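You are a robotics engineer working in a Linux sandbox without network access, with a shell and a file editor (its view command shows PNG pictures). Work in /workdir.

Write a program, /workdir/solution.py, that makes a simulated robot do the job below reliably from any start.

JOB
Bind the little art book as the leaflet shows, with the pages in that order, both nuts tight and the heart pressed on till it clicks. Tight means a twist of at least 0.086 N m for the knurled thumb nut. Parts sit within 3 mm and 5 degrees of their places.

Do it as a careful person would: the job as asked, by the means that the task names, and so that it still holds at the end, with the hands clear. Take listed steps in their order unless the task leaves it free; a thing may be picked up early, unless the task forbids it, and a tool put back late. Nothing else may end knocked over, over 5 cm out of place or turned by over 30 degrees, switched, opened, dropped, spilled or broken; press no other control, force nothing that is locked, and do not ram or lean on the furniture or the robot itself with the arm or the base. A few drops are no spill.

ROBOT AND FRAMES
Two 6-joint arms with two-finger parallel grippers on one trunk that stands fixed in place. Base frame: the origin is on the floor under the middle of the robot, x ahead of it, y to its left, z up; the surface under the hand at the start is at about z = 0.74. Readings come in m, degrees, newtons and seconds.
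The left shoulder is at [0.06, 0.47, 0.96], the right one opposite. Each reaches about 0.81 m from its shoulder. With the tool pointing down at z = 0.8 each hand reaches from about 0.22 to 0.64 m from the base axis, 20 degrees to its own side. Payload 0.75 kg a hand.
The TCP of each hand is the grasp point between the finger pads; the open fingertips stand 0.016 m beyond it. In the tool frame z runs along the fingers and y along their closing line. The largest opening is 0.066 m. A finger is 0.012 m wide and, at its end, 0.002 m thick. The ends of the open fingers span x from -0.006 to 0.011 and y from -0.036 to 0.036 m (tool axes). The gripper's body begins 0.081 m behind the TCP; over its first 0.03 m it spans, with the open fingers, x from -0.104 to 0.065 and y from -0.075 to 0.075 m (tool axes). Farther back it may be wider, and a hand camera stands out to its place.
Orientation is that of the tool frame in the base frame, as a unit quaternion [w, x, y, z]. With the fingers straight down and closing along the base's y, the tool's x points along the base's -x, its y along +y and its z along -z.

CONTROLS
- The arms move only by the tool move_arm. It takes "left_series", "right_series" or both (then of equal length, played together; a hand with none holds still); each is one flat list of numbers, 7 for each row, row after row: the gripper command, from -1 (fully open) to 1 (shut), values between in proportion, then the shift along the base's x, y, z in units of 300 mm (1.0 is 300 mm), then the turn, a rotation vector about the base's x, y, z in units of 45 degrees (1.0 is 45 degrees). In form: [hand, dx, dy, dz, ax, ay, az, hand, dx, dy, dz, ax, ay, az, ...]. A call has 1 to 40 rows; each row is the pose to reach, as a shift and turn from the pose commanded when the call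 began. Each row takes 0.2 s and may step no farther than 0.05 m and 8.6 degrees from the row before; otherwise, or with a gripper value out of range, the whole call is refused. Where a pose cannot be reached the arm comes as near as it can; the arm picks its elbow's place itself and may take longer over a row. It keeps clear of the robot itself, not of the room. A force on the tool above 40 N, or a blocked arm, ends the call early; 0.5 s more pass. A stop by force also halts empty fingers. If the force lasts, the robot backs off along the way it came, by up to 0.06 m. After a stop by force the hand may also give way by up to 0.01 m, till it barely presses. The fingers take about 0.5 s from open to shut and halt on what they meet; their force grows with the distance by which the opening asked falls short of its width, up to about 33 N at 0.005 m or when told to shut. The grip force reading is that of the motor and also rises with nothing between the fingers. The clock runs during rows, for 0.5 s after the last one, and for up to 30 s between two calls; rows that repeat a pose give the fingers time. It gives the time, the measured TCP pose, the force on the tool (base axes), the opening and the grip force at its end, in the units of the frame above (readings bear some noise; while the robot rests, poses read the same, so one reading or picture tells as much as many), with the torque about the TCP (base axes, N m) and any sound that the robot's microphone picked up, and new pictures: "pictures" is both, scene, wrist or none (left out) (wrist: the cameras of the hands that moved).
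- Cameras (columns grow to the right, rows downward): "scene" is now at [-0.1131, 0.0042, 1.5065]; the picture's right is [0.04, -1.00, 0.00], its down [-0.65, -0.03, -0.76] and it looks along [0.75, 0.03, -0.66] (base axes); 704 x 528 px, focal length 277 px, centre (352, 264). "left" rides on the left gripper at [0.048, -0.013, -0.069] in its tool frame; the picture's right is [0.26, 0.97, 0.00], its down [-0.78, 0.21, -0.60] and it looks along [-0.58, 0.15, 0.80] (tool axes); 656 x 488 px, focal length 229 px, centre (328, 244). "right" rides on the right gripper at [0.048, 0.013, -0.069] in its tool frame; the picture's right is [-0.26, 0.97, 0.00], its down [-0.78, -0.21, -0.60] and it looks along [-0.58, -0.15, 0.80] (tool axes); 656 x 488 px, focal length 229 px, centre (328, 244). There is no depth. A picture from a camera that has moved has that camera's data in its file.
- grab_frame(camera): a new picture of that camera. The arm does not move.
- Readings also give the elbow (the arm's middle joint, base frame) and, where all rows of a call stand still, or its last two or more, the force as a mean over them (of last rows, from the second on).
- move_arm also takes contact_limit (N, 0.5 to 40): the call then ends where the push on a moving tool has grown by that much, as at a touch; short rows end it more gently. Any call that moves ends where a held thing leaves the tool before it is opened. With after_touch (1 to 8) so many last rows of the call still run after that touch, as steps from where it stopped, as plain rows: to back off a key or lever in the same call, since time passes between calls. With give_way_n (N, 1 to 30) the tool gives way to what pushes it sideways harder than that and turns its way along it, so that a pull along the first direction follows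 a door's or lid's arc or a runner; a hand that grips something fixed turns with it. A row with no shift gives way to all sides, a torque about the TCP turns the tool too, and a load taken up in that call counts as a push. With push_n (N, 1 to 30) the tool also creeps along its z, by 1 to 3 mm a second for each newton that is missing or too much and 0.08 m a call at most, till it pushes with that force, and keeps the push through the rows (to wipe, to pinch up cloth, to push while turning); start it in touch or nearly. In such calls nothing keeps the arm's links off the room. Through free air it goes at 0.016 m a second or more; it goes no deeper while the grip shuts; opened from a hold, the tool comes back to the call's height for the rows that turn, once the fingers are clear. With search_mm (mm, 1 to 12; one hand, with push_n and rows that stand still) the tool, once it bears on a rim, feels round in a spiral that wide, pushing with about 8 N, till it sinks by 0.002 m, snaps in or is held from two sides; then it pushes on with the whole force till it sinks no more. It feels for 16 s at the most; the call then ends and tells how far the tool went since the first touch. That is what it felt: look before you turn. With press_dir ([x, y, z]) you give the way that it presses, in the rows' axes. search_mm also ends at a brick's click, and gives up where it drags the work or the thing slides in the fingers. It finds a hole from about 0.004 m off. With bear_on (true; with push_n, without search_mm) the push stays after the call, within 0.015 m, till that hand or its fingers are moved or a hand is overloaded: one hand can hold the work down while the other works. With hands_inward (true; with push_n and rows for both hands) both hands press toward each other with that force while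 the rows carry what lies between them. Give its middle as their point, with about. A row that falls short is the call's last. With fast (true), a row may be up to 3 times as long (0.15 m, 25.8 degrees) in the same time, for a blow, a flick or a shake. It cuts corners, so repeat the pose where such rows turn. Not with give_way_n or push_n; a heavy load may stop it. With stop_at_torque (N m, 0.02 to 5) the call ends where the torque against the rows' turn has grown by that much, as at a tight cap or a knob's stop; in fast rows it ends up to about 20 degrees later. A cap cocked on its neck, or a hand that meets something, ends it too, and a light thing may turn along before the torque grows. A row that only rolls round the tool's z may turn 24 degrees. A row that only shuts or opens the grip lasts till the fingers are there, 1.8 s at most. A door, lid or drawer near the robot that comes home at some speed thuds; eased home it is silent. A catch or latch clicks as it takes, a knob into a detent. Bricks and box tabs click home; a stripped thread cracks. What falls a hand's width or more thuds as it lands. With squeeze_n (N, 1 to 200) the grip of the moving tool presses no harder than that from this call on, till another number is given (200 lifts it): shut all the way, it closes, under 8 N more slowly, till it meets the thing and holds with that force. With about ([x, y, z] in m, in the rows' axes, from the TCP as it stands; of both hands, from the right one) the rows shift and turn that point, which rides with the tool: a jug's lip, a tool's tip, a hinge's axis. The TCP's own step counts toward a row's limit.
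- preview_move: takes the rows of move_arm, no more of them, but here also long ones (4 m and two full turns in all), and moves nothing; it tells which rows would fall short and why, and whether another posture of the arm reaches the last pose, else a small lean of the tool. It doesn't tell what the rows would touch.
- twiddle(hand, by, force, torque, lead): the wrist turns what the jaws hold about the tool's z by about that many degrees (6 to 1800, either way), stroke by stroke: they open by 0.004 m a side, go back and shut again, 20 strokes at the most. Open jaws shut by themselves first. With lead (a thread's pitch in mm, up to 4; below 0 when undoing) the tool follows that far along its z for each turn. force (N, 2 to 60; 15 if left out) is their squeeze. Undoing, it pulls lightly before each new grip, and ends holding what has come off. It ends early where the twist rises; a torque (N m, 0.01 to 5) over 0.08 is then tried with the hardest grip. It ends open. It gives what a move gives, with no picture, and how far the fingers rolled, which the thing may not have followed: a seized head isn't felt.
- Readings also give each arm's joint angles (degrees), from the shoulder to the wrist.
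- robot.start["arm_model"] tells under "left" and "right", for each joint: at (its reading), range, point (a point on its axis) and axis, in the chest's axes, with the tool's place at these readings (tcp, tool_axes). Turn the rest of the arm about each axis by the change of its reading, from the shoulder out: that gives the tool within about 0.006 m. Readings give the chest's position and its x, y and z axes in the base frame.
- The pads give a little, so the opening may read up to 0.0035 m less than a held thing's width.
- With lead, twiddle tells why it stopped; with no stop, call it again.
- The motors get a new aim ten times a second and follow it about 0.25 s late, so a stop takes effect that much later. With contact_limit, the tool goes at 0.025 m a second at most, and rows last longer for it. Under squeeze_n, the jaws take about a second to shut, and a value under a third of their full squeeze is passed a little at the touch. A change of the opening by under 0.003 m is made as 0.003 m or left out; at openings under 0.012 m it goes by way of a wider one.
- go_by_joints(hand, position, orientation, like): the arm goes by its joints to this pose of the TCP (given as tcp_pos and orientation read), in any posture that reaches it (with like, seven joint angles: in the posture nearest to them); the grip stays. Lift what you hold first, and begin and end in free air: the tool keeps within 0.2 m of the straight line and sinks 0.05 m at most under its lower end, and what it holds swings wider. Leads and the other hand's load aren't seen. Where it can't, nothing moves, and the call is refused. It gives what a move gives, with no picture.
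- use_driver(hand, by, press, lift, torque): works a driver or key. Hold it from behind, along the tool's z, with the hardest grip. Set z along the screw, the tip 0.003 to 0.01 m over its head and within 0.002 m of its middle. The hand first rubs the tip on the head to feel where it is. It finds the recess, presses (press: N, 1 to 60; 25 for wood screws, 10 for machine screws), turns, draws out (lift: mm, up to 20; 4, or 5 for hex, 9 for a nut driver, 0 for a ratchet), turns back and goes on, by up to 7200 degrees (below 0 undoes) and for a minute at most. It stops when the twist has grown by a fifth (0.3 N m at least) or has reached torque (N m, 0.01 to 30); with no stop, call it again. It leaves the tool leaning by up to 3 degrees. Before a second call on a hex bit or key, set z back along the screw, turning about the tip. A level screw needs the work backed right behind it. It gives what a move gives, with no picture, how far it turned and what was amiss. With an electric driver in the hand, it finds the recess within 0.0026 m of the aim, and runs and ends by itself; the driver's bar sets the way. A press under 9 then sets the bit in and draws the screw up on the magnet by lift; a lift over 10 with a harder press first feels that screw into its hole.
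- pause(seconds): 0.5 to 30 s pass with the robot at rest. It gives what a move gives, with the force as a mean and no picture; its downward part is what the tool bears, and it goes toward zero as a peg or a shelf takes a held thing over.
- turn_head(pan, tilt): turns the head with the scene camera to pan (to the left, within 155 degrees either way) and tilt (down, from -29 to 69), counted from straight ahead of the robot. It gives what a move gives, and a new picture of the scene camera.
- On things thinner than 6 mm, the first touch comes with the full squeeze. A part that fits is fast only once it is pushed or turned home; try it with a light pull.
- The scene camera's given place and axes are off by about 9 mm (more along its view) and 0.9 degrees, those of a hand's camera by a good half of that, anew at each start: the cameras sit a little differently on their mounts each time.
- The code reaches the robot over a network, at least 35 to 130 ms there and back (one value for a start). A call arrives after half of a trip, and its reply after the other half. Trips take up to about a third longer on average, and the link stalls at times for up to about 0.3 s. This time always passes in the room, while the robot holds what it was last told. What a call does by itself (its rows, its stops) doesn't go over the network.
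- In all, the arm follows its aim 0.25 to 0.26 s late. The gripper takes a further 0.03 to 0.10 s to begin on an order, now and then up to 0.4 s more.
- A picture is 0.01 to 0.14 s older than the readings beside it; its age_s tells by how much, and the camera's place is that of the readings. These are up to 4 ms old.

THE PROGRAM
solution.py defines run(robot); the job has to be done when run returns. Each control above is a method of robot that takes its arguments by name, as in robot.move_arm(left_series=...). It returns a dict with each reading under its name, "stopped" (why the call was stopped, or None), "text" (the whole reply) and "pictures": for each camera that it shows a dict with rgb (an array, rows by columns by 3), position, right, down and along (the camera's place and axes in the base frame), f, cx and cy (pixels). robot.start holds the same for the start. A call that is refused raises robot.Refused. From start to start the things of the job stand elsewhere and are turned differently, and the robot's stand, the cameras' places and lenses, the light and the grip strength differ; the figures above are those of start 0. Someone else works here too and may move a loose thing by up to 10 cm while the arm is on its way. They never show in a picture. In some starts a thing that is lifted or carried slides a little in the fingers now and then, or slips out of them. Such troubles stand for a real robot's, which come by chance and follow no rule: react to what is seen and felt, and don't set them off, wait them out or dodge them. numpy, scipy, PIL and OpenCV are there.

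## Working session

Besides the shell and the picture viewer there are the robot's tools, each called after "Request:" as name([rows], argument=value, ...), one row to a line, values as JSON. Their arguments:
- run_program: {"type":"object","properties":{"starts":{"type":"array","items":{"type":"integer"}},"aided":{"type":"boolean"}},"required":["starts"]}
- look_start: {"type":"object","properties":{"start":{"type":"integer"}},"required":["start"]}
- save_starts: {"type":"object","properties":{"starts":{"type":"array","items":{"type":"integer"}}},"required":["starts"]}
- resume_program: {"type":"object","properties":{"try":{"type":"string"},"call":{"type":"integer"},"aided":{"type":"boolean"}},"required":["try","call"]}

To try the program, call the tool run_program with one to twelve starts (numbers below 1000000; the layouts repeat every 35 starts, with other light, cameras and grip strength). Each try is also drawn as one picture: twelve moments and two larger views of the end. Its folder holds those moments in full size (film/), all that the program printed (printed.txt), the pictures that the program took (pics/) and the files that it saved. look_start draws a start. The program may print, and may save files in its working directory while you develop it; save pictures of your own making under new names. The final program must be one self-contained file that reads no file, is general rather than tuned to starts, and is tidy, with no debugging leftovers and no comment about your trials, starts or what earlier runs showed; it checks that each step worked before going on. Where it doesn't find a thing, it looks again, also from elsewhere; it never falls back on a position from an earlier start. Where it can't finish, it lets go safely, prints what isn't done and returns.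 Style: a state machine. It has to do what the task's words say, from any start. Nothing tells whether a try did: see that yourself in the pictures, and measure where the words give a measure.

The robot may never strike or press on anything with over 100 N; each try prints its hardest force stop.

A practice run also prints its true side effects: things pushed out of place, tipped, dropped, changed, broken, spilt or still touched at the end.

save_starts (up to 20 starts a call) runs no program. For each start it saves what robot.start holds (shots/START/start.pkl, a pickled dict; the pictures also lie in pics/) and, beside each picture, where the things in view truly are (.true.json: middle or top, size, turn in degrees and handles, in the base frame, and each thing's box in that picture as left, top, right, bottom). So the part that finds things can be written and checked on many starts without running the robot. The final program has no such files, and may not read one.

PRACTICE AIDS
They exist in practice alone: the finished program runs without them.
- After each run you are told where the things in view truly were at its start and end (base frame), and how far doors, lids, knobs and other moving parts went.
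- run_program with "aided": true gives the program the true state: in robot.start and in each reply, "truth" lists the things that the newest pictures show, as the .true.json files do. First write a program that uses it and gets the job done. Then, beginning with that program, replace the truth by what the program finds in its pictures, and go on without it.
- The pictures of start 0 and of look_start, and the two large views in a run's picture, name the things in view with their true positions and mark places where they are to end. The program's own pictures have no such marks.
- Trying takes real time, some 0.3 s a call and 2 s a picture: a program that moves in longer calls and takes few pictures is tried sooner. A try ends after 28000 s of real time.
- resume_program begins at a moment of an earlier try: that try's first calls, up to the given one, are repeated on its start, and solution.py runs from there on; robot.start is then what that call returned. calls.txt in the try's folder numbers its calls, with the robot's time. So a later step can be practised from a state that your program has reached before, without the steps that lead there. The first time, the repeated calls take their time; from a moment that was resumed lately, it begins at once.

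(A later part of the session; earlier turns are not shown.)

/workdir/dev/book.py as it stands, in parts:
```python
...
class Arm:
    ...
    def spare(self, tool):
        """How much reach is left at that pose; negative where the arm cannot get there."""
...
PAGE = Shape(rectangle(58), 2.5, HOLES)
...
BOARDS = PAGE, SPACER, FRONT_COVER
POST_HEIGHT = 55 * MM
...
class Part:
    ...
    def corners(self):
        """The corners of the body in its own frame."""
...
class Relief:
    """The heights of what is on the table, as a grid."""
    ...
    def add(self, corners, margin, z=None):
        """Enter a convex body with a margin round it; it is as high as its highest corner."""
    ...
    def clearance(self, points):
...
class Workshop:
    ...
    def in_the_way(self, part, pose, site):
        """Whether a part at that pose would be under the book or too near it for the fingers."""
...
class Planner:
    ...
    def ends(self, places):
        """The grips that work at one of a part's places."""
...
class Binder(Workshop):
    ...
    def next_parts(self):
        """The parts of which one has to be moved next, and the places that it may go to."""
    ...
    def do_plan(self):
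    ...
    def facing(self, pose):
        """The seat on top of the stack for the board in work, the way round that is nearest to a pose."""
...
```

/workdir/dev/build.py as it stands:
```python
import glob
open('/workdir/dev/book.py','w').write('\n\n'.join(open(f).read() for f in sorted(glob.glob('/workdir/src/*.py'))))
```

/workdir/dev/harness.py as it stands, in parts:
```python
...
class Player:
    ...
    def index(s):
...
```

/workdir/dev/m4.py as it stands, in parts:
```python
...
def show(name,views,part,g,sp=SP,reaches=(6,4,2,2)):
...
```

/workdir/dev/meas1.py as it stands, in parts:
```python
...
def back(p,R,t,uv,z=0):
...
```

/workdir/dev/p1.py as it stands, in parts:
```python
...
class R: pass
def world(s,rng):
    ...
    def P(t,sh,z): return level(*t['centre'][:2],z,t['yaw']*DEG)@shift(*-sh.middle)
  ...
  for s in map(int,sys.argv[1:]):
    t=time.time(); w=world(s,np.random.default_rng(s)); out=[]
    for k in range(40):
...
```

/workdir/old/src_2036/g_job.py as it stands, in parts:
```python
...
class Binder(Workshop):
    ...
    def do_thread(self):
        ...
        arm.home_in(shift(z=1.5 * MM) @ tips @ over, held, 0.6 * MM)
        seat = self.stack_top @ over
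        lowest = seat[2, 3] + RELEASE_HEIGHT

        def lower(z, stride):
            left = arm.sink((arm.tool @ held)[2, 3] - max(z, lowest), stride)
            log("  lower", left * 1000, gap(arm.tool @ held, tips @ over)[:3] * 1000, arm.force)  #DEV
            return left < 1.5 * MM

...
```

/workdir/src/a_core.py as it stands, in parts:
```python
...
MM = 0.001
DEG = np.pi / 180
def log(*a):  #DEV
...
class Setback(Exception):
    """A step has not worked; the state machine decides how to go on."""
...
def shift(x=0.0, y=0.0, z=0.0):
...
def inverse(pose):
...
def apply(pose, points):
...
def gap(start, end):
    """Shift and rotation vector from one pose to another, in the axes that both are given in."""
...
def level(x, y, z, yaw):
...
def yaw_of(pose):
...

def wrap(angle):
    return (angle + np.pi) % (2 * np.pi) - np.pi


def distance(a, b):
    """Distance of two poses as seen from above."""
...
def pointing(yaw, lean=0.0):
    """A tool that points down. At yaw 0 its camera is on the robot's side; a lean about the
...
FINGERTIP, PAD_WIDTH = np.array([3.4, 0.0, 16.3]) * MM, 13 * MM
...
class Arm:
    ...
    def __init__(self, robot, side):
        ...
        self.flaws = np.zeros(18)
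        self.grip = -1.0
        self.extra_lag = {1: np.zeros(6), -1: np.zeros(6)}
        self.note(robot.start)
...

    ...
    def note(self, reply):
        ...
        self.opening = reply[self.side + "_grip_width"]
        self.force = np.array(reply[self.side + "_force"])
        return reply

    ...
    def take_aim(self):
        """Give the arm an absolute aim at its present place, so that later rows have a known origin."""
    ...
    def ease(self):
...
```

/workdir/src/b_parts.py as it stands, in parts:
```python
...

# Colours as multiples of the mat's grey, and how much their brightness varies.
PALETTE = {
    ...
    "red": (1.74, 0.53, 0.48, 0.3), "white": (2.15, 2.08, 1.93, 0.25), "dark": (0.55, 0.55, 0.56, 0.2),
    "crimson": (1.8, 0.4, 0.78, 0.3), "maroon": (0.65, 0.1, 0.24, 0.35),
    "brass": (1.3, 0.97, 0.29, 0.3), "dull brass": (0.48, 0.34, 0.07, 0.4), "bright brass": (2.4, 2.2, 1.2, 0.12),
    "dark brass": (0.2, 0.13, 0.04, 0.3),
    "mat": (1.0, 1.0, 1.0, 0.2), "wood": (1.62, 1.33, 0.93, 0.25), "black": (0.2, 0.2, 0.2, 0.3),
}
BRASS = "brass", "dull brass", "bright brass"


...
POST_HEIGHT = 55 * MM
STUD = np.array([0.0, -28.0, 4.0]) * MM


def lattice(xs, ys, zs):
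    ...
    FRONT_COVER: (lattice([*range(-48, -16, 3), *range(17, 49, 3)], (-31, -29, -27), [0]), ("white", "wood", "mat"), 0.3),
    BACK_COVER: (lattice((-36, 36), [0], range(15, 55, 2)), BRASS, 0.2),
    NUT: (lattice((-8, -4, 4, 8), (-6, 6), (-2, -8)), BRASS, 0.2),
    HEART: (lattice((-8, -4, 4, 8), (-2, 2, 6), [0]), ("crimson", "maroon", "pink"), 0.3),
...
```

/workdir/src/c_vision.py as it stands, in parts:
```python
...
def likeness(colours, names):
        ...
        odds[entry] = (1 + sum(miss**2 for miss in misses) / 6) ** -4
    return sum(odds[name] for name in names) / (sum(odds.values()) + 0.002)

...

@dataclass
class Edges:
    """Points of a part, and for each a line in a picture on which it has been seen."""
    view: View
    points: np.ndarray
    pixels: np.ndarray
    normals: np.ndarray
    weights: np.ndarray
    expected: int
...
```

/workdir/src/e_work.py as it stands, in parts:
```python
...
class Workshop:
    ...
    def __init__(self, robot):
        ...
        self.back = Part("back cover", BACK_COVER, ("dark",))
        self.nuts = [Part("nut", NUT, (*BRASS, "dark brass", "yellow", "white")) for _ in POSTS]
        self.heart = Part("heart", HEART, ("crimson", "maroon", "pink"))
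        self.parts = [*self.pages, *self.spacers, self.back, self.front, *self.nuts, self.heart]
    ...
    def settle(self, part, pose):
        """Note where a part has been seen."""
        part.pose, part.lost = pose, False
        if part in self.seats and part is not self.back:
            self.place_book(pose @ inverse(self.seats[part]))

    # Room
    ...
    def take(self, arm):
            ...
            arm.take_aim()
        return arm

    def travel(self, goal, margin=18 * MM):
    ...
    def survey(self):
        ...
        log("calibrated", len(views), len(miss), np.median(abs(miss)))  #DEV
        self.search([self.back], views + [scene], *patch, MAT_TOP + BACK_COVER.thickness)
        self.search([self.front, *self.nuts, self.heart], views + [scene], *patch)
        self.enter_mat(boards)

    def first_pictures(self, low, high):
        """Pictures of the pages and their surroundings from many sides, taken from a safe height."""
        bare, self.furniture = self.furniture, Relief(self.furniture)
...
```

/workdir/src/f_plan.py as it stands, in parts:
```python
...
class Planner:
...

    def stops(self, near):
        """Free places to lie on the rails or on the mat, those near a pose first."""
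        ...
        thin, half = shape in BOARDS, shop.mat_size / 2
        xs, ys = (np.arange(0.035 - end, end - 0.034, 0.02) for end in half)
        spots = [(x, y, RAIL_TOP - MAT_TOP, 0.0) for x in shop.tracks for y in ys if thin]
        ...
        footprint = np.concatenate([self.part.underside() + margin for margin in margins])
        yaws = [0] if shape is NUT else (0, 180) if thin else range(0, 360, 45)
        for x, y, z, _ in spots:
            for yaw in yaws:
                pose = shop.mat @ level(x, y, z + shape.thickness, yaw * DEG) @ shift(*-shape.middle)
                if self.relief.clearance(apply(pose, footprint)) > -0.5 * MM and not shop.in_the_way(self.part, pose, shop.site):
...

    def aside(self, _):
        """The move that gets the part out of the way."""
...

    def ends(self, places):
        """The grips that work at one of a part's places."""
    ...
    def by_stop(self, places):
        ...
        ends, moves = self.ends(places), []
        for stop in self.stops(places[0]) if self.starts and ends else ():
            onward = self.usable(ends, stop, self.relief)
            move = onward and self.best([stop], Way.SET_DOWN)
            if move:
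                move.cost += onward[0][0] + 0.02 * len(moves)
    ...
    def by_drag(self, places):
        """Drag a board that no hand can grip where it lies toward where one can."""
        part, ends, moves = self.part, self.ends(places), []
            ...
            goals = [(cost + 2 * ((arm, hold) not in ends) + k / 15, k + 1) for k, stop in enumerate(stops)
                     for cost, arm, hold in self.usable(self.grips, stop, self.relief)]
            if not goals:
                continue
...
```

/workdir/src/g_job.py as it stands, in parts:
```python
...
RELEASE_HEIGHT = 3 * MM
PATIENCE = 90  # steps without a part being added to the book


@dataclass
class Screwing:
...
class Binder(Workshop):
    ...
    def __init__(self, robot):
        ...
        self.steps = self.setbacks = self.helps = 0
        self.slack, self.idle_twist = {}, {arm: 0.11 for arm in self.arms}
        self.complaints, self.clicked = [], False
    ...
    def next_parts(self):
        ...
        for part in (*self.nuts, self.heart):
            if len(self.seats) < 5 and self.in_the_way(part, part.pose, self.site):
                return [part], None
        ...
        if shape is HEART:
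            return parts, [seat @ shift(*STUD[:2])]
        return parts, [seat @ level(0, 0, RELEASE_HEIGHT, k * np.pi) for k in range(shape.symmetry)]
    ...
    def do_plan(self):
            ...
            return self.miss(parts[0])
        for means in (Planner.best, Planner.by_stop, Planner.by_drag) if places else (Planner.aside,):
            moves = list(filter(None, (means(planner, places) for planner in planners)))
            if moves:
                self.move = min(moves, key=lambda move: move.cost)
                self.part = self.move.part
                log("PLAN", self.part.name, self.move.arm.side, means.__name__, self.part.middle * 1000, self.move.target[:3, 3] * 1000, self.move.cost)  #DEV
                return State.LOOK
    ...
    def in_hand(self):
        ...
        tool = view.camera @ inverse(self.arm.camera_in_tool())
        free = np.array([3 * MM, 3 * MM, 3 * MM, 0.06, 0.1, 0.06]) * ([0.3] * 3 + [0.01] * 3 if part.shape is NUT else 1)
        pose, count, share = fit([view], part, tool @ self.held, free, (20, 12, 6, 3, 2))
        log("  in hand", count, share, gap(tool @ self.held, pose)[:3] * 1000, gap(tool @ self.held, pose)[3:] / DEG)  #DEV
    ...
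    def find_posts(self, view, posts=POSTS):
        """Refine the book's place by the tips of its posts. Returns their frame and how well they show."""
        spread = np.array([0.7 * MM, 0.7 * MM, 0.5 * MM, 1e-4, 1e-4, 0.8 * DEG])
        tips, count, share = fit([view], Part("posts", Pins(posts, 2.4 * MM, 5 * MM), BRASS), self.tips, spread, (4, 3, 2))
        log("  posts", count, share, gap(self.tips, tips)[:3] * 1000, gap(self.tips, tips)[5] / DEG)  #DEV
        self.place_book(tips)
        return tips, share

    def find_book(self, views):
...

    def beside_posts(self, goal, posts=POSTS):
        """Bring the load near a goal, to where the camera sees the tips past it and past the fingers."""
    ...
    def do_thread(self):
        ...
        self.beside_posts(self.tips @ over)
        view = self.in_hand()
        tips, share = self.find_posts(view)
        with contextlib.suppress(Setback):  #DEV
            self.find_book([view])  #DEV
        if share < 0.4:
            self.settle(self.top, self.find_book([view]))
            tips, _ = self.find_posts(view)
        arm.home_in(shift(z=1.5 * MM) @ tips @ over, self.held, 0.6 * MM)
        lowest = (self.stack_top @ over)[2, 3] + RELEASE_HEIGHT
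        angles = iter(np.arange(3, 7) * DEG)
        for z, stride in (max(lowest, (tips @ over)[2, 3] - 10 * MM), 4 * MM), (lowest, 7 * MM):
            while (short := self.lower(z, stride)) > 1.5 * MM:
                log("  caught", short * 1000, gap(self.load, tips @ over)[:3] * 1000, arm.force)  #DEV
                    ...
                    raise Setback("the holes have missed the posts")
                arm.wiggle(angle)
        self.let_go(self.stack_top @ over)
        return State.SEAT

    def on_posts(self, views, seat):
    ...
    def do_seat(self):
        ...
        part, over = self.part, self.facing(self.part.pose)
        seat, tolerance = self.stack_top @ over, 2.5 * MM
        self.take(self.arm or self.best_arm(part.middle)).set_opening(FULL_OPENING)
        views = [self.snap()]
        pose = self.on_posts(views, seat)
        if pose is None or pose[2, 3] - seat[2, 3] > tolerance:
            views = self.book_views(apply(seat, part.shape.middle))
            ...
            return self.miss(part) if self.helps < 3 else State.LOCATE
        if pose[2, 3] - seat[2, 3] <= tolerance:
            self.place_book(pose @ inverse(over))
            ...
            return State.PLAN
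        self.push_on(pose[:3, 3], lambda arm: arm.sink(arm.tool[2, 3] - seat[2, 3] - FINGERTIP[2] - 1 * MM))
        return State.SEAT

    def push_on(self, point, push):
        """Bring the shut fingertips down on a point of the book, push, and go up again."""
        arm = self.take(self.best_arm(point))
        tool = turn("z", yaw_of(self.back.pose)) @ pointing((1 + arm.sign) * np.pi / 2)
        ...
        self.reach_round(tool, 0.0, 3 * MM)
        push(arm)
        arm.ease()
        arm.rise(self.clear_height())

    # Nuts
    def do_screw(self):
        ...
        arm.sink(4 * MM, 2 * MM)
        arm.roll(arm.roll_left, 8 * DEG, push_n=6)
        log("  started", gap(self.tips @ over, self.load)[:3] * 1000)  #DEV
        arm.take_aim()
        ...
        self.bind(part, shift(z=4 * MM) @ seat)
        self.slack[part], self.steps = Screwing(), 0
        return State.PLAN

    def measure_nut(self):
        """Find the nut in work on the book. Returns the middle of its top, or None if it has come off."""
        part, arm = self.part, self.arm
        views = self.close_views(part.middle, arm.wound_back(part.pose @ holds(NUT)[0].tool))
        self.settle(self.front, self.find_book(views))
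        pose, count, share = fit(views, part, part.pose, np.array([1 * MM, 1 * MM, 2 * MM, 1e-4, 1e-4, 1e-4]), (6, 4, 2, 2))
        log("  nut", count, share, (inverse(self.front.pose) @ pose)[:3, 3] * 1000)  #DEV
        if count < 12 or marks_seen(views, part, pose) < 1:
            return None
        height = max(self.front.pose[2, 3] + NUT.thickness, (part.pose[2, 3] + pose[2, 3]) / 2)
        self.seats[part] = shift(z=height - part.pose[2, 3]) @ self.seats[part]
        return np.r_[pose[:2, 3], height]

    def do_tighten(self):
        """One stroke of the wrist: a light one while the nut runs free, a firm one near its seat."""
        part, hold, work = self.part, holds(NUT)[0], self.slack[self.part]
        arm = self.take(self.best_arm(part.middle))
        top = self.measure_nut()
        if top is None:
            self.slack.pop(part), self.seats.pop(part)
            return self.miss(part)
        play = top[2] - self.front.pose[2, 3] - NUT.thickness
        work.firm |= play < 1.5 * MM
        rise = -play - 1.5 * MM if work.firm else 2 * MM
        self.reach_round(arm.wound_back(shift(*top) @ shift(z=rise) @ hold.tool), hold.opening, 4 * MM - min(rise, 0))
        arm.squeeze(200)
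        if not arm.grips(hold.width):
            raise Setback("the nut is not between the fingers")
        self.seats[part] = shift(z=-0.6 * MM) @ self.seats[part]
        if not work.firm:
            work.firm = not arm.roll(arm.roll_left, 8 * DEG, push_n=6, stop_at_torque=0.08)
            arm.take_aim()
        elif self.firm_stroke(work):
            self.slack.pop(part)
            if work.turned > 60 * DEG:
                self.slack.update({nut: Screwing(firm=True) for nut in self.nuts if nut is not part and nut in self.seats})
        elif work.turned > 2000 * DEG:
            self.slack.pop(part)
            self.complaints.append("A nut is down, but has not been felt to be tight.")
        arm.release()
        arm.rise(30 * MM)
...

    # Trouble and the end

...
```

View /tmp/m.png

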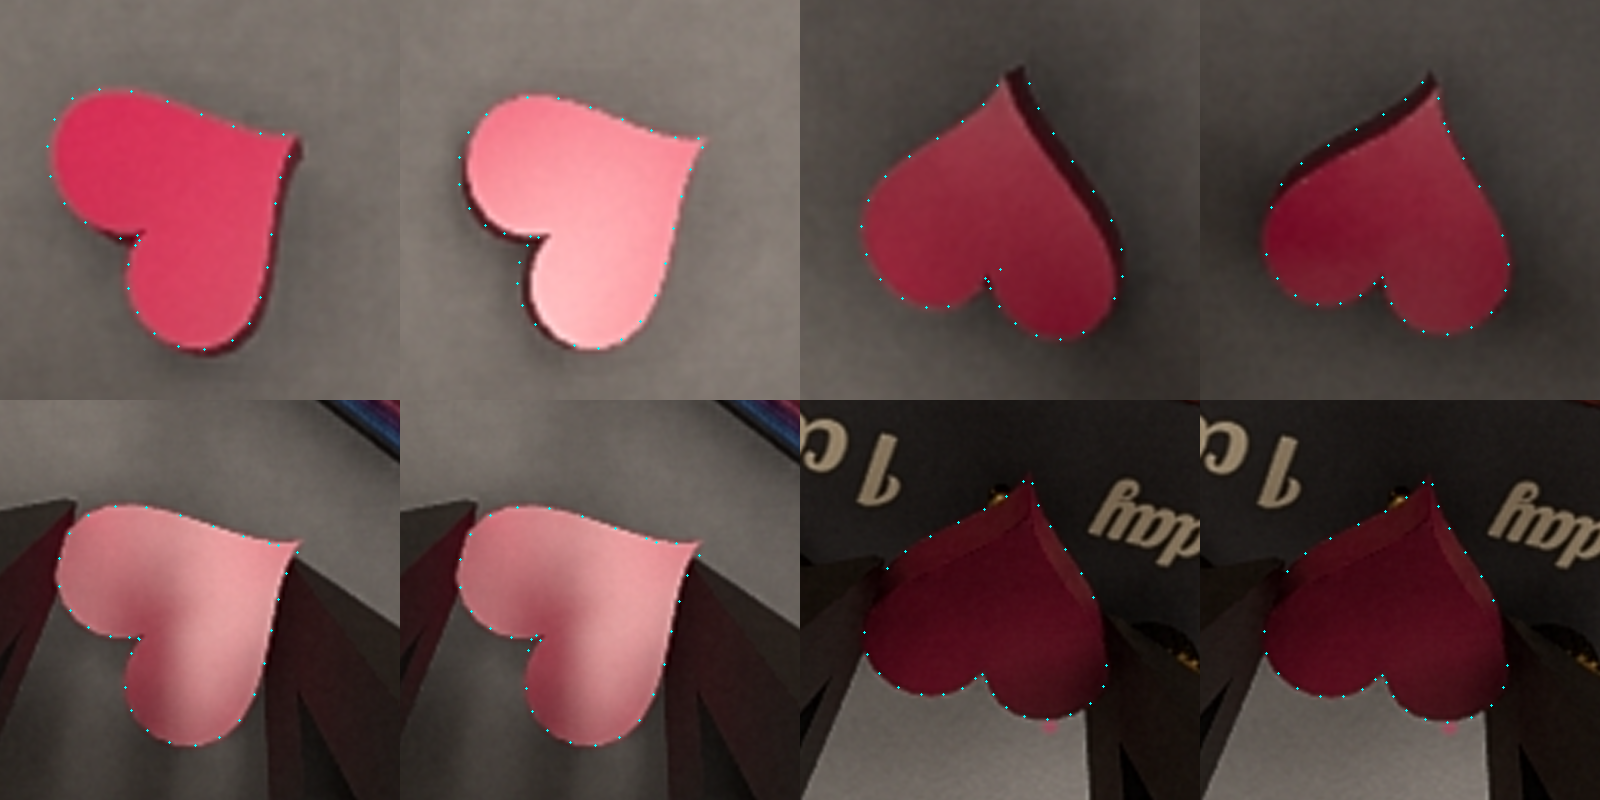

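```bash
cd /workdir; cp -r src old/src_035; python3 - <<'E'
def edit(p,*pairs):
    s=open(p).read()
    for a,b in pairs:
        assert s.count(a)==1,(p,a,s.count(a)); s=s.replace(a,b)
    open(p,'w').write(s)
edit('src/a_core.py',
('''def wrap(angle):''','''def levelled(pose):
    return level(*pose[:3, 3], yaw_of(pose))


def wrap(angle):'''))
edit('src/b_parts.py',
('# Colours as multiples of the mat\'s grey, and how much their brightness varies.','# Colours and their shades as multiples of the mat\'s grey, and how much their brightness varies.'),
('''"crimson": (1.8, 0.4, 0.78, 0.3), "maroon": (0.65, 0.1, 0.24, 0.35),''','''"crimson": (1.8, 0.4, 0.78, 0.3), "deep crimson": (0.65, 0.1, 0.24, 0.35), "pale pink": (1.95, 1.45, 1.65, 0.25),'''),
('"dark brass": (0.2','"umber": (0.2'),
('''BRASS = "brass", "dull brass", "bright brass"
''',''),
('range(15, 55, 2)), BRASS, 0.2)','range(15, 55, 2)), ("brass",), 0.2)'),
('(-2, -8)), BRASS, 0.2)','(-2, -8)), ("brass",), 0.2)'),
('("crimson", "maroon", "pink")','("crimson", "pink")'),
('''STUD = np.array([0.0, -28.0, 4.0]) * MM
''','''STUD = np.array([0.0, -28.0, 4.0]) * MM
HEART_SEAT = shift(*STUD[:2], HEART.thickness)
'''))
edit('src/c_vision.py',
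('sum(odds[name] for name in names) /','sum(odds[entry] for entry in odds if entry.split()[-1] in names) /'))
edit('src/e_work.py',
('(*BRASS, "dark brass", "yellow", "white")','("brass", "umber", "yellow", "white")'),
('("crimson", "maroon", "pink")','("crimson", "pink")'),
('''        """Note where a part has been seen."""
        part.pose, part.lost = pose, False
        if part in self.seats and part is not self.back:
            self.place_book(pose @ inverse(self.seats[part]))
''','''        """Note where a part has been seen. The tilt of a small one hardly shows, but on bare mat it has none."""
        part.pose, part.lost = pose, False
        if part in self.seats and part is not self.back:
            self.place_book(levelled(pose) @ inverse(self.seats[part]))
        elif part.shape in (NUT, HEART) and self.on_bare_mat(part):
            half = shift(z=part.shape.thickness / 2)
            part.pose = levelled(pose @ inverse(half)) @ half

    def on_bare_mat(self, part):
        points = apply(levelled(part.pose), part.underside())
        inside = (abs(apply(inverse(self.mat), points)[:, :2]) < self.mat_size / 2 + 5 * MM).all()
        return inside and abs(points[0, 2] - MAT_TOP) < 3 * MM and self.furniture.clearance(points) > -3 * MM
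'''),
('''        self.search([self.back], views + [scene], *patch, MAT_TOP + BACK_COVER.thickness)
        self.search([self.front, *self.nuts, self.heart], views + [scene], *patch)
        self.enter_mat(boards)
''','''        self.enter_mat(boards)
        self.search([self.back], views + [scene], *patch, MAT_TOP + BACK_COVER.thickness)
        self.search([self.front, *self.nuts, self.heart], views + [scene], *patch)
'''))
edit('src/f_plan.py',
('''        yaws = [0] if shape is NUT else (0, 180) if thin else range(0, 360, 45)
        for x, y, z, _ in spots:
            for yaw in yaws:
''','''        for x, y, z, _ in spots:
            for yaw in range(0, 360, 360 if shape is NUT else 180 if z else 90 if thin else 45):
'''),
('''        for stop in self.stops(places[0]) if self.starts and ends else ():
            onward = self.usable(ends, stop, self.relief)
            move = onward and self.best([stop], Way.SET_DOWN)
''','''        takers = {arm for _, arm, _ in self.starts}, {arm for arm, _ in ends}
        for stop in self.stops(places[0]) if all(takers) else ():
            if not all(any(distance(stop, shift(*arm.shoulder)) < 0.7 for arm in arms) for arms in takers):
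                continue
            onward = self.usable(ends, stop, self.relief)
            move = onward and self.best([stop], Way.SET_DOWN)
'''),
('''        """Drag a board that no hand can grip where it lies toward where one can."""''','''        """Drag a board toward where a hand can grip it, if possible the hand that binds it."""'''),
('''                     for cost, arm, hold in self.usable(self.grips, stop, self.relief)]
''','''                     for cost, arm, hold in self.usable(ends if self.starts else self.grips, stop, self.relief)]
'''))
edit('src/g_job.py',
('''@dataclass
class Screwing:
    """How far the work on a nut has come."""
    firm: bool = False
    turned: float = 0.0


''',''),
('''PATIENCE = 90  # steps without a part being added to the book
''','''PATIENCE = 90  # steps without a part being added to the book
LIGHT_STROKES, MOST_STROKES = 6, 11
FULL_TWIST = 0.13  # N m: what is asked for, and the fingertips' friction on the cover
'''),
('''self.slack, self.idle_twist = {}, {arm: 0.11 for arm in self.arms}''','''self.slack = {}  # the nuts that are on but not yet tight, with the strokes that they have had'''),
('''            return parts, [seat @ shift(*STUD[:2])]''','''            return parts, [self.stack_top @ HEART_SEAT]'''),
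('''        for means in (Planner.best, Planner.by_stop, Planner.by_drag) if places else (Planner.aside,):
            moves = list(filter(None, (means(planner, places) for planner in planners)))
            if moves:
                self.move = min(moves, key=lambda move: move.cost)
                self.part = self.move.part
''','''        planners.sort(key=lambda planner: planner.starts[0][0] if planner.starts else np.inf)
        ways = (Planner.direct, Planner.by_stop, Planner.by_drag) if places else (Planner.aside,)
        for means, planner in itertools.product(ways, planners):
            if move := means(planner, places):
                self.move, self.part = move, move.part
'''),
('''        free = np.array([3 * MM, 3 * MM, 3 * MM, 0.06, 0.1, 0.06]) * ([0.3] * 3 + [0.01] * 3 if part.shape is NUT else 1)
''','''        free = np.array({NUT: [1 * MM] * 3 + [1e-3] * 3, HEART: [2 * MM, 2 * MM, 1 * MM, 0.01, 0.01, 0.06]}.get(
            part.shape, [3 * MM] * 3 + [0.06, 0.1, 0.06]))
'''),
('''        """Refine the book's place by the tips of its posts. Returns their frame and how well they show."""''','''        """Refine the book's place by the tips of its posts. Returns their frame, or None if they do not show."""'''),
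('5 * MM), BRASS), self.tips','5 * MM), ("brass",)), self.tips'),
('''        self.place_book(tips)
        return tips, share
''','''        if share < 0.4:
            return None
        self.place_book(tips)
        return tips
'''),
('''        tips, share = self.find_posts(view)
        with contextlib.suppress(Setback):  #DEV
            self.find_book([view])  #DEV
        if share < 0.4:
            self.settle(self.top, self.find_book([view]))
            tips, _ = self.find_posts(view)
        arm.home_in(shift(z=1.5 * MM) @ tips @ over, self.held, 0.6 * MM)
        lowest = (self.stack_top @ over)[2, 3] + RELEASE_HEIGHT
        angles = iter(np.arange(3, 7) * DEG)
        for z, stride in (max(lowest, (tips @ over)[2, 3] - 10 * MM), 4 * MM), (lowest, 7 * MM):
''','''        tips = self.aim_at_posts(view)
        arm.home_in(shift(z=1.5 * MM) @ tips @ over, self.held, 0.6 * MM)
        start, lowest = (tips @ over)[2, 3], (self.stack_top @ over)[2, 3] + RELEASE_HEIGHT
        angles = iter(np.arange(3, 7) * DEG)
        for z, stride in (np.clip(lowest, start - 10 * MM, start - 8 * MM), 4 * MM), (lowest, 7 * MM):
'''),
('''                arm.wiggle(angle)
        self.let_go''','''                arm.wiggle(angle)
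        if self.part is self.front:
            arm.wiggle(2.5 * DEG)  # It ends where the posts widen, and may rest there on one side unfelt.
        self.let_go'''),
('''    def beside_posts(''','''    def aim_at_posts(self, view, posts=POSTS):
        """The frame between the tips, as they show in a picture or else as the uppermost board does."""
        tips = self.find_posts(view, posts) if self.top is not self.front else None
        if tips is None:
            self.settle(self.top, self.find_book([view]))
            tips = self.find_posts(view, posts)
        return self.tips if tips is None else tips

    def beside_posts('''),
('''        seat, tolerance = self.stack_top @ over, 2.5 * MM
''','''        seat = self.stack_top @ over

        def down(pose):
            return (apply(pose, POSTS)[:, 2] - seat[2, 3]).max() < 2.2 * MM

'''),
('''if pose is None or pose[2, 3] - seat[2, 3] > tolerance:''','''if pose is None or not down(pose):'''),
('''if pose[2, 3] - seat[2, 3] <= tolerance:''','''if down(pose):'''),
('''        self.push_on(pose[:3, 3], lambda arm: arm.sink(arm.tool[2, 3] - seat[2, 3] - FINGERTIP[2] - 1 * MM))
        return State.SEAT

    def push_on(self, point, push):
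        """Bring the shut fingertips down on a point of the book, push, and go up again."""
''','''        arm = self.touch(pose[:3, 3])
        for _ in range(2):
            arm.sink(arm.tool[2, 3] - seat[2, 3] - FINGERTIP[2] + 2 * MM)
            arm.wiggle(7 * DEG)
        arm.ease()
        arm.rise(self.clear_height())
        return State.SEAT

    def touch(self, point):
        """Bring the shut fingertips down on a point of the book. Returns the arm."""
'''),
('''        push(arm)
        arm.ease()
        arm.rise(self.clear_height())
''','''        return arm
'''),
('''        view = self.in_hand()
        self.settle(self.front, self.find_book([view]))
        arm.home_in(shift(z=2 * MM) @ self.find_posts(view, post[None])[0] @ over, self.held, 0.6 * MM)
''','''        tips = self.aim_at_posts(self.in_hand(), post[None])
        arm.home_in(shift(z=2 * MM) @ tips @ over, self.held, 0.6 * MM)
'''),
('arm.roll(arm.roll_left, 8 * DEG, push_n=6)\n','arm.roll(arm.roll_left, 10 * DEG, push_n=6)\n'),
('self.slack[part], self.steps = Screwing(), 0','self.slack[part], self.steps = 0, 0'),
)
s=open('src/g_job.py').read()
a=s.index('    def measure_nut(self):'); b=s.index('    # Trouble and the end')
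s=s[:a]+'''    def measure_nut(self):
        """Find the nut in work on the book. Returns the point of the cover under it, or None if it has come off."""
        part, arm = self.part, self.arm
        views = self.close_views(part.middle, arm.wound_back(part.pose @ holds(NUT)[0].tool))
        self.settle(self.front, self.find_book(views))
        pose, count, share = fit(views, part, part.pose, np.array([0.7 * MM, 0.7 * MM, 2 * MM, 1e-4, 1e-4, 1e-4]), (6, 4, 2, 2))
        log("  nut", count, share, (inverse(self.front.pose) @ pose)[:3, 3] * 1000)  #DEV
        if count < 12 or marks_seen(views, part, pose) < 1:
            return None
        return np.r_[pose[:2, 3], self.front.pose[2, 3]]

    def do_tighten(self):
        """One stroke of the wrist: a light one while the nut runs free, a firm one near its seat."""
        part, hold, strokes = self.part, holds(NUT)[0], self.slack[self.part]
        arm = self.take(self.best_arm(part.middle))
        foot = self.measure_nut()
        if foot is None:
            self.slack.pop(part), self.seats.pop(part)
            return self.miss(part)
        tips_over_cover = (5.5 if strokes < LIGHT_STROKES else 1.5) * MM
        tool = shift(*foot) @ shift(z=FINGERTIP[2] + tips_over_cover) @ pointing(0)
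        self.reach_round(arm.wound_back(tool), hold.opening, 4 * MM)
        arm.squeeze(200)
        if not arm.grips(hold.width):
            raise Setback("the nut is not between the fingers")
        self.slack[part] += 1
        if strokes < LIGHT_STROKES:
            self.seats[part] = shift(z=-0.6 * MM) @ self.seats[part]
            if not arm.roll(arm.roll_left, 13 * DEG, push_n=6, stop_at_torque=0.08):
                self.slack[part] = LIGHT_STROKES
            arm.take_aim()
        elif self.firm_stroke():
            self.slack.pop(part)
            if part is list(self.seats)[-1]:
                self.slack = {nut: MOST_STROKES - 2 for nut in self.nuts if nut is not part and nut in self.seats}
        elif self.slack[part] >= MOST_STROKES:
            self.slack.pop(part)
            self.complaints.append("A nut is down, but has not been felt to be tight.")
        arm.release()
        arm.rise(30 * MM)
        return State.PLAN if self.slack else State.LOCATE

    def firm_stroke(self):
        """Hold the book down with the fingertips and turn on. Returns whether the nut is tight:
        it has stopped the wrist with the full twist three times running."""
        arm, stops = self.arm, 0
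        arm.bear_down(16, 1.5 * MM)
        while stops < 3 and arm.roll_left > 20 * DEG:
            arm.bear_down(16)
            self.dev_nut("before")  #DEV
            angle, step = (20 * DEG, 3 * DEG) if stops else (arm.roll_left, 7 * DEG)
            if arm.roll(angle, step, stop_at_torque=FULL_TWIST):
                self.dev_nut("free")  #DEV
                stops = 0
            else:
                self.dev_nut("stop")  #DEV
                stops += 1
                arm.take_aim()
        arm.bear_down(0)
        return stops == 3

    def dev_nut(self, tag):  #DEV
        arm = self.arm  #DEV
        tw = arm.twist  #DEV
        t = self.robot.grab_frame(camera=arm.side).get("truth", [])  #DEV
        log("  firm", tag, arm.side, round(arm.roll_left / DEG), "tw", tw, arm.force, arm.opening * 1000, arm.reply[arm.side + "_gripper_force"], arm.tool[:3, 3] * 1000,  #DEV
            [x["yaw"] for x in t if "front" in x["name"] or "nut" in x["name"] and np.hypot(*(x["centre"][:2] - arm.tool[:2, 3])) < 0.02])  #DEV

    # The heart

    def push_till_click(self, forces):
        arm = self.arm
        for force in forces:
            arm.bear_down(force)
            log("  push", force, arm.force, arm.tool[:3, 3] * 1000, [l for l in arm.reply["text"].split("\\n") if not l.startswith(("left", "right", "chest", "head", "t:"))])  #DEV
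            if arm.clicks > self.clicks:
                break
        arm.bear_down(0)

    def do_press(self):
        """Set the heart on its stud and push it home, as hard as the grip on it allows."""
        arm = self.arm
        self.travel(shift(z=35 * MM) @ self.front.pose @ HEART_SEAT @ inverse(self.held))
        cover = self.find_book([self.in_hand()])
        self.settle(self.front, cover)
        seat, self.clicks = cover @ HEART_SEAT, arm.clicks
        found = []  #DEV
        for dx, dy in (0, 0), (0, 2.4), (0, 1.2), (0, -1.2), (0, 3.6), (0, 4.8), (1.5, 1.2), (-1.5, 1.2):  #DEV
            s = seat @ shift(dx * MM, dy * MM)  #DEV
            arm.home_in(shift(z=STUD[2] + 2 * MM) @ s, self.held, 0.6 * MM)  #DEV
            at = (inverse(seat) @ self.load)[:3, 3] * 1000  #DEV
            short = self.lower(s[2, 3] - 1 * MM, 1.5 * MM)  #DEV
            log("  probe", dx, dy, at, (inverse(seat) @ self.load)[:3, 3] * 1000, arm.force, arm.clicks - self.clicks)  #DEV
            found.append((short, dx, dy))  #DEV
            if arm.clicks > self.clicks:  #DEV
                break  #DEV
            arm.ease()  #DEV
            self.travel(shift(z=35 * MM) @ seat @ inverse(self.held))  #DEV
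            cover = self.find_book([self.in_hand()])  #DEV
            self.settle(self.front, cover)  #DEV
            seat = cover @ HEART_SEAT  #DEV
        seat = seat @ shift(*np.array(min(found)[1:]) * MM)  #DEV
        if arm.clicks == self.clicks:  #DEV
            arm.home_in(shift(z=STUD[2] + 2 * MM) @ seat, self.held, 0.6 * MM)
            short = self.lower(seat[2, 3], 2 * MM)
            log("  heart", min(found), short * 1000, gap(seat, self.load)[:3] * 1000)  #DEV
            self.push_till_click((8, 12, 16, 20, 24))
        self.clicked = arm.clicks > self.clicks
        self.let_go(seat)
        return State.CHECK

    def do_check(self):
        """See that the heart sits as it should, and press on its top if it has not clicked yet."""
        part = self.heart
        views = self.book_views(part.middle)
        cover = self.find_book(views)
        self.settle(self.front, cover)
        seat = cover @ HEART_SEAT
        pose, count, share = fit(views, part, seat, np.array([5 * MM, 5 * MM, 2 * MM, 0.02, 0.02, 0.2]), (12, 8, 4, 2, 2))
        off = gap(np.eye(4), inverse(seat) @ pose)
        log("  check", self.clicked, count, share, off[:3] * 1000, off[3:] / DEG)  #DEV
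        self.helps += 1
        if self.clicked or self.helps > 1:
            self.bind(part, HEART_SEAT)
            return State.PLAN
        arm = self.touch(apply(pose, HEART.middle / 2))
        self.clicks = arm.clicks
        self.push_till_click((12, 18, 24, 30, 36))
        self.clicked = arm.clicks > self.clicks
        arm.rise(self.clear_height())
        return State.CHECK

'''+s[b:]
open('src/g_job.py','w').write(s)
edit('src/f_plan.py',
('''    def stops(self, near):''','''    def direct(self, places):
        """The move straight into the book. A small part that may lie askew is first laid flat somewhere."""
        return self.best(places) if self.part.shape not in (NUT, HEART) or self.shop.on_bare_mat(self.part) else None

    def stops(self, near):'''))
edit('src/a_core.py',
('''        self.grip = -1.0
''','''        self.grip, self.clicks = -1.0, 0
'''),
('''        self.force = np.array(reply[self.side + "_force"])
''','''        self.force = np.array(reply[self.side + "_force"])  #DEV
        self.clicks += "click" in reply["text"].lower()
        if [l for l in reply["text"].split("\\n") if "sound" in l.lower() or "click" in l or "thud" in l]:  #DEV
            log("  SOUND", [l for l in reply["text"].split("\\n") if not l.startswith(("left", "right", "chest", "head", "t:"))], [k for k in reply if not k.startswith(("left", "right"))])  #DEV
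'''))
E
python3 dev/build.py; python3 - <<'E'
import pickle
s=pickle.load(open('/workdir/shots/0/start.pkl','rb')); print([k for k in s]); print('text' in s and s['text'][:100])
import glob
for f in glob.glob('/workdir/runs/0[123]*/rec.pkl'):
    for n,kw,r in pickle.load(open(f,'rb')):
        x=[l for l in r.get('text','').split('\n') if 'ound' in l or 'click' in l or 'thud' in l]
        if x: print(f,x[:1],{k:v for k,v in r.items() if 'ound' in k})
E
cd dev; timeout 550 python3 p1.py 0 14
```

```text
['stopped', 'text', 't', 'left_tcp_pos', 'left_orientation', 'left_force', 'left_ft_torque', 'left_grip_width', 'left_gripper_force', 'left_joint angles', 'left_elbow', 'right_tcp_pos', 'right_orientation', 'right_force', 'right_ft_torque', 'right_grip_width', 'right_gripper_force', 'right_joint angles', 'right_elbow', 'chest position', 'chest axes', 'head pan, tilt', 'pictures', 'arm_model']
t: 0.0
left_tcp_pos: [0.3235, 0.1426, 1.0588]
left_orientation: [-0.007, 0.003, 1.0, 0.009]
left_for
0 [448. 141.] ba:l30 bl:l20 sp:r20> sp:l-0 pu:l20 sp:r20> sp:l-0 ['No hand can take the pink page where it lies.'] 14 4s
14 [333.  48.] ba:l-0 bl:l20 sp:r20 pu:l20 sp:r20 pi:r20 sp:r20 or:l20 sp:r20 ye:r20 sp:r20 gr:l20 sp:r20 re:l20 sp:r20 fr:r20 nu:l15> nu:l-0 nu:l15> nu:l-0(48) he:l-25> he:l-0 [] 0 10s
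```

```bash
cd /workdir/dev; cat > a_.py <<'E'
from p1 import *
import book; book.log=lambda *a:None
w=world(0,np.random.default_rng(0))
for k in range(40):
    if w.do_plan() is State.FINISH: break
    m=w.move; p=m.part
    if m.way is not Way.BIND or p is w.back: p.pose=m.target
    elif p.shape in BOARDS: w.place_book(w.back.pose); w.bind(p,w.facing(m.target))
parts,places=w.next_parts(); P=Planner(w,parts[0]); ends=P.ends(places)
ln=lambda h,pose:(lambda t:(np.round(-t[:2,2],2).tolist()))(pose@h.tool)
print(len(P.starts),len(ends))
for st in list(P.stops(places[0])):
    c=apply(st,PAGE.middle)
    if c[0]<.47 and c[1]<.1:
        print((c*1000).round(),round(yaw_of(st)/DEG),len(P.usable(ends,st,P.relief)),len(P.usable([(a,h) for c,a,h in P.starts],st,P.relief)), 'spare', round(1000*max(a.spare(st@h.tool) for a,h in ends)),round(1000*max(a.spare(st@h.tool) for c,a,h in P.starts)))
print(sorted(set(tuple(ln(h,parts[0].pose)) for c,a,h in P.starts)))
E
timeout 300 python3 a_.py
```

```text
24 38
[ 425. -224.  756.] -89 0 24 spare -67 131
[ 425. -224.  756.] 91 0 24 spare -121 125
[(0.0, -0.26), (0.01, -0.71), (0.01, -0.64), (0.01, -0.57), (0.01, -0.5), (0.01, -0.42), (0.01, -0.34)]
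```

```bash
cd /workdir; python3 - <<'E'
p='src/f_plan.py'; s=open(p).read()
a='''xs, ys = (np.arange(0.035 - end, end - 0.034, 0.02) for end in half)'''
assert a in s
s=s.replace(a,'''xs, ys = (np.arange(0.035 - end, end - 0.034, step) for end, step in zip(half, (0.01, 0.02)))''')
open(p,'w').write(s)
E
cat > dev/ed.py <<'E'
def edit(p,*pairs):
    p='/workdir/src/'+p; s=open(p).read()
    for a,b in pairs:
        assert s.count(a)==1,(p,a,s.count(a)); s=s.replace(a,b)
    open(p,'w').write(s)
def between(p,a,b,new):
    p='/workdir/src/'+p; s=open(p).read(); assert s.count(a)==1,(a,s.count(a)); i=s.index(a); j=s.index(b,i+1); open(p,'w').write(s[:i]+new+s[j:])
E
python3 dev/build.py; cd dev; (timeout 550 python3 p1.py 0 1 2 3 4 5 6 7 8 9 > /tmp/p1a.txt 2>&1 &); timeout 550 python3 p1.py 10 11 12 13 15 16 17 18 19; sleep 20; cat /tmp/p1a.txt
```

```text
10 [311.  54.] ba:r30 bl:l20 sp:r20 pu:l20 sp:r20 pi:r20 sp:r20 or:l20 sp:r20 ye:r20 sp:r20 gr:l20 sp:r20 re:l20 sp:r20 fr:r20 nu:l-0 nu:r-0(34) he:l-5 [] 0 4s
11 [270.  77.] nu:l-0> ba:l-0 bl:l20 sp:r20 pu:l20 sp:r20 pi:r20 sp:r20 or:l20 sp:r20 ye:r20 sp:r20 gr:l20 sp:r20 re:l20 sp:r-5D20/66 sp:r20 fr:r20 nu:l-0 nu:l-15> nu:l-0 he:l-0 [] 0 9s
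12 [313. -68.] nu:r-0> ba:l15> ba:r-0 bl:l20 sp:r20 pu:l20 sp:r20 pi:r20 sp:r20 or:l20 sp:r20 ye:r20 sp:r20 gr:l20 sp:r20 re:l20 sp:r20 fr:r20 nu:r-0 nu:r15> nu:r-0 he:r-0 [] 0 9s
13 [327. -33.] ba:l15 bl:l20 sp:r20 pu:l20 sp:r20 pi:r20 sp:r20 or:l20 sp:r20 ye:r20 sp:r20 gr:l20 sp:r20 re:l20 sp:r20 fr:r20 nu:l-30> nu:l-0(46) nu:r30> nu:r-0 he:l5(32) [] 0 9s
15 [270. 106.] ba:l-0 bl:l20(49) sp:r20(48) pu:l20 sp:r20(48) pi:l20 sp:r20(48) or:l20 sp:r20(47) ye:l20 sp:r20(47) gr:l20 sp:r25 re:l20 sp:r5D30/66 sp:r25 fr:r20 nu:l-0 nu:l-0 he:l-0 [] 0 12s
16 [286. 134.] ba:l-0 bl:l20 sp:l20(47) pu:l20 sp:l25 pi:l15 sp:r35 or:l20 sp:r35 ye:l20 sp:r35 gr:l20 sp:r35 re:l20 sp:r35 fr:l20 nu:l-0 nu:l-0 he:l-0 [] 0 11s
17 [359. 284.] ba:l-0 bl:l20 sp:l20 pu:l20 sp:l20 pi:l20 sp:l25 or:l20 sp:l35 ye:l20 sp:r20> sp:l20 gr:l20 sp:r20> sp:l20 re:l20 sp:r30> sp:l20 fr:l25 nu:l-0 nu:l-0 he:l-0 [] 0 9s
18 [464. 267.] ba:l-0 bl:l20 sp:l20 pu:l20 sp:l25 pi:l20 sp:l30 or:l20 sp:l35 ye:l20 sp:r20> sp:l20 gr:l20 sp:r20> sp:l20 re:l20 sp:r35> sp:l20 fr:l25 nu:l-0 nu:l-0 he:l-0 [] 0 9s
19 [331. 256.] ba:l-0 bl:l20 sp:l20 pu:l20 sp:l25 pi:l20 sp:l35 or:l20 sp:l-45> sp:l20 ye:l20 sp:r20> sp:l20 gr:l20 sp:r20> sp:l20 re:l20 sp:r25> sp:l20 fr:l30 nu:l-0 nu:l-0 he:l-0 [] 0 11s
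0 [448. 141.] ba:l30 bl:l20 sp:r25> sp:l-0 pu:l20 sp:r25> sp:l-0 pi:r25> pi:l-0 sp:r25> sp:l-0 or:l20 sp:r20> sp:l-0 ye:l30 sp:r20> sp:l30 gr:l20 sp:r25D50/66 sp:r20> sp:l30 re:l20 sp:r-40D90/66 sp:r20> sp:l30 fr:r-40D120/18 fr:r20> fr:l30 nu:l-0> nu:l-0 ['No hand can take the nut where it lies.'] 2 16s
1 [296.  72.] ba:l15 bl:l20 sp:r20 pu:l20 sp:r20 pi:r20 sp:r20 or:l20 sp:r20 ye:r20 sp:r20 gr:l20 sp:r20 re:l20 sp:r20 fr:r20 nu:l-0 nu:l-0 he:l-0 [] 0 9s
2 [317.  89.] nu:l-0> nu:l-0> he:l5> ba:l-0 bl:l20 sp:r25 pu:l20 sp:r25 pi:r20 sp:r25 or:l20 sp:r25 ye:l20 sp:r25 gr:l20 sp:r25 re:l20 sp:r25 fr:r25 nu:l-0 nu:l-0 he:l-0 [] 0 10s
3 [322.  69.] ba:l-0 bl:l20 sp:r20 pu:l20 sp:r20 pi:r20 sp:r20 or:l20 sp:r20 ye:r20 sp:r20 gr:l20 sp:r20 re:l20 sp:r20 fr:r20 nu:l-0 nu:r-0> nu:l-0 he:l-0 [] 0 7s
4 [359. 335.] ba:l-0 bl:l20 sp:l20 pu:l20 sp:l20 pi:l20 sp:l20 or:l20 sp:l20 ye:l20 sp:l30 gr:l20 sp:l-45> sp:l20 re:l20 sp:r-40D50/0 sp:l-40> sp:l20 fr:l20 nu:l-0 nu:l-0 he:l-0 [] 0 9s
5 [309.  73.] nu:l-0> ba:l-0 bl:l20 sp:r20 pu:l20 sp:r20 pi:r20 sp:r20 or:l20 sp:r20 ye:l20 sp:r20 gr:l20 sp:r20 re:l20 sp:r20 fr:r20 nu:l-0 nu:l-0 he:l-0 [] 0 9s
6 [357.  50.] nu:l-0> ba:l-0 bl:l20 sp:r20(47) pu:l20 sp:r20(47) pi:r20 sp:r20(47) or:l20 sp:r20(47) ye:r20 sp:r20(47) gr:l20 sp:r20(46) re:l20 sp:r25 fr:r40 nu:l-0 nu:l30> nu:l-0(37) he:l-0> he:l-0 [] 0 9s
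7 [375. 269.] bl:l20 sp:l20 pu:l20 sp:l20 pi:l20 sp:l20 or:l20 sp:l30 ye:l20 sp:l35 gr:l20 sp:r20> sp:l20 re:l20 sp:r-5D30/66 sp:l20 fr:l20 nu:l-0 nu:l-0 he:l-0 [] 0 9s
8 [350. 105.] ba:l15 bl:l20 sp:r35(49) pu:l20 sp:r35(49) pi:l20 sp:r35(50) or:l20 sp:r35(50) ye:l20 sp:r35(50) gr:l20 sp:r35(50) re:l20 sp:r40 fr:r-35D80/18 fr:l30 nu:l-0 nu:l-0 he:l-0 [] 0 10s
9 [314.  62.] he:l-0> ba:l-0 bl:l20 sp:r20 pu:l20 sp:r20 pi:r20 sp:r20 or:l20 sp:r20 ye:r20 sp:r20 gr:l20 sp:r20 re:l20 sp:r20 fr:r20 nu:l-15> nu:l-0 nu:l30> nu:l-0 he:l-0 [] 0 9s
```

```bash
cd /workdir; PYTHONPATH=$PYTHONPATH:dev python3 - <<'E'
from ed import *
between('f_plan.py','    def aside(self, _):','    def ends(','''    @functools.cached_property
    def final_relief(self):
        relief = Relief(self.relief)
        relief.add(apply(self.shop.site @ shift(z=POST_HEIGHT), BACK_COVER.corners()), 8 * MM)
        return relief

    def handy(self, pose, fine):
        """Whether the part could still be taken at a pose once the book has grown."""
        return any(strain(arm, hold, pose, self.final_relief) < np.inf for arm, hold in self.grips if hold.assembles >= fine)

    def awkward(self):
        """Whether the part had better be moved before the book is built."""
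        part, shop = self.part, self.shop
        return shop.in_the_way(part, part.pose, shop.site) or self.starts and not self.handy(part.pose, False)

    def aside(self, _):
        """The move that gets the part out of the way."""
        stops = (stop for stop in self.stops(self.part.pose) if self.handy(stop, True))
        return self.best(list(itertools.islice(stops, 60)), Way.SET_DOWN)

''')
edit('g_job.py',('if len(self.seats) < 5 and self.in_the_way(part, part.pose, self.site):','if len(self.seats) < 3 and Planner(self, part).awkward():'))
E
python3 dev/build.py; cd dev; sed -i 's/w=world(s,np.random.default_rng(s))/w=world(s%100,np.random.default_rng(s))/' p1.py; (timeout 550 python3 p1.py 0 100 200 300 400 18 118 218 > /tmp/p1a.txt 2>&1 &); timeout 550 python3 p1.py 8 108 208 6 106 104 117 119 115 116 111 112; sleep 20; cat /tmp/p1a.txt
```

```text
Traceback (most recent call last):
  File "/workdir/dev/p1.py", line 32, in <module>
    if w.do_plan() is State.FINISH: break
       ~~~~~~~~~^^
  File "/workdir/dev/book.py", line 1561, in do_plan
    parts, places = self.next_parts()
                    ~~~~~~~~~~~~~~~^^
  File "/workdir/dev/book.py", line 1528, in next_parts
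    if len(self.seats) < 3 and Planner(self, part).awkward():
                               ~~~~~~~~~~~~~~~~~~~~~~~~~~~^^
  File "/workdir/dev/book.py", line 1392, in awkward
    return shop.in_the_way(part, part.pose, shop.site) or self.starts and not self.handy(part.pose, False)
                                                                              ~~~~~~~~~~^^^^^^^^^^^^^^^^^^
  File "/workdir/dev/book.py", line 1387, in handy
    return any(strain(arm, hold, pose, self.final_relief) < np.inf for arm, hold in self.grips if hold.assembles >= fine)
  File "/workdir/dev/book.py", line 1387, in <genexpr>
    return any(strain(arm, hold, pose, self.final_relief) < np.inf for arm, hold in self.grips if hold.assembles >= fine)
                                       ^^^^^^^^^^^^^^^^^
  File "/workdir/dev/book.py", line 1382, in final_relief
    relief.add(apply(self.shop.site @ shift(z=POST_HEIGHT), BACK_COVER.corners()), 8 * MM)
                                                            ^^^^^^^^^^^^^^^^^^
AttributeError: 'Shape' object has no attribute 'corners'Traceback (most recent call last):
  File "/workdir/dev/p1.py", line 32, in <module>
    if w.do_plan() is State.FINISH: break
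       ~~~~~~~~~^^
  File "/workdir/dev/book.py", line 1561, in do_plan
    parts, places = self.next_parts()
                    ~~~~~~~~~~~~~~~^^
  File "/workdir/dev/book.py", line 1528, in next_parts
    if len(self.seats) < 3 and Planner(self, part).awkward():
                               ~~~~~~~~~~~~~~~~~~~~~~~~~~~^^
  File "/workdir/dev/book.py", line 1392, in awkward
    return shop.in_the_way(part, part.pose, shop.site) or self.starts and not self.handy(part.pose, False)
                                                                              ~~~~~~~~~~^^^^^^^^^^^^^^^^^^
  File "/workdir/dev/book.py", line 1387, in handy
    return any(strain(arm, hold, pose, self.final_relief) < np.inf for arm, hold in self.grips if hold.assembles >= fine)
  File "/workdir/dev/book.py", line 1387, in <genexpr>
    return any(strain(arm, hold, pose, self.final_relief) < np.inf for arm, hold in self.grips if hold.assembles >= fine)
                                       ^^^^^^^^^^^^^^^^^
    val = self.func(instance)
  File "/workdir/dev/book.py", line 1382, in final_relief
    relief.add(apply(self.shop.site @ shift(z=POST_HEIGHT), BACK_COVER.corners()), 8 * MM)
                                                            ^^^^^^^^^^^^^^^^^^
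AttributeError: 'Shape' object has no attribute 'corners'
```

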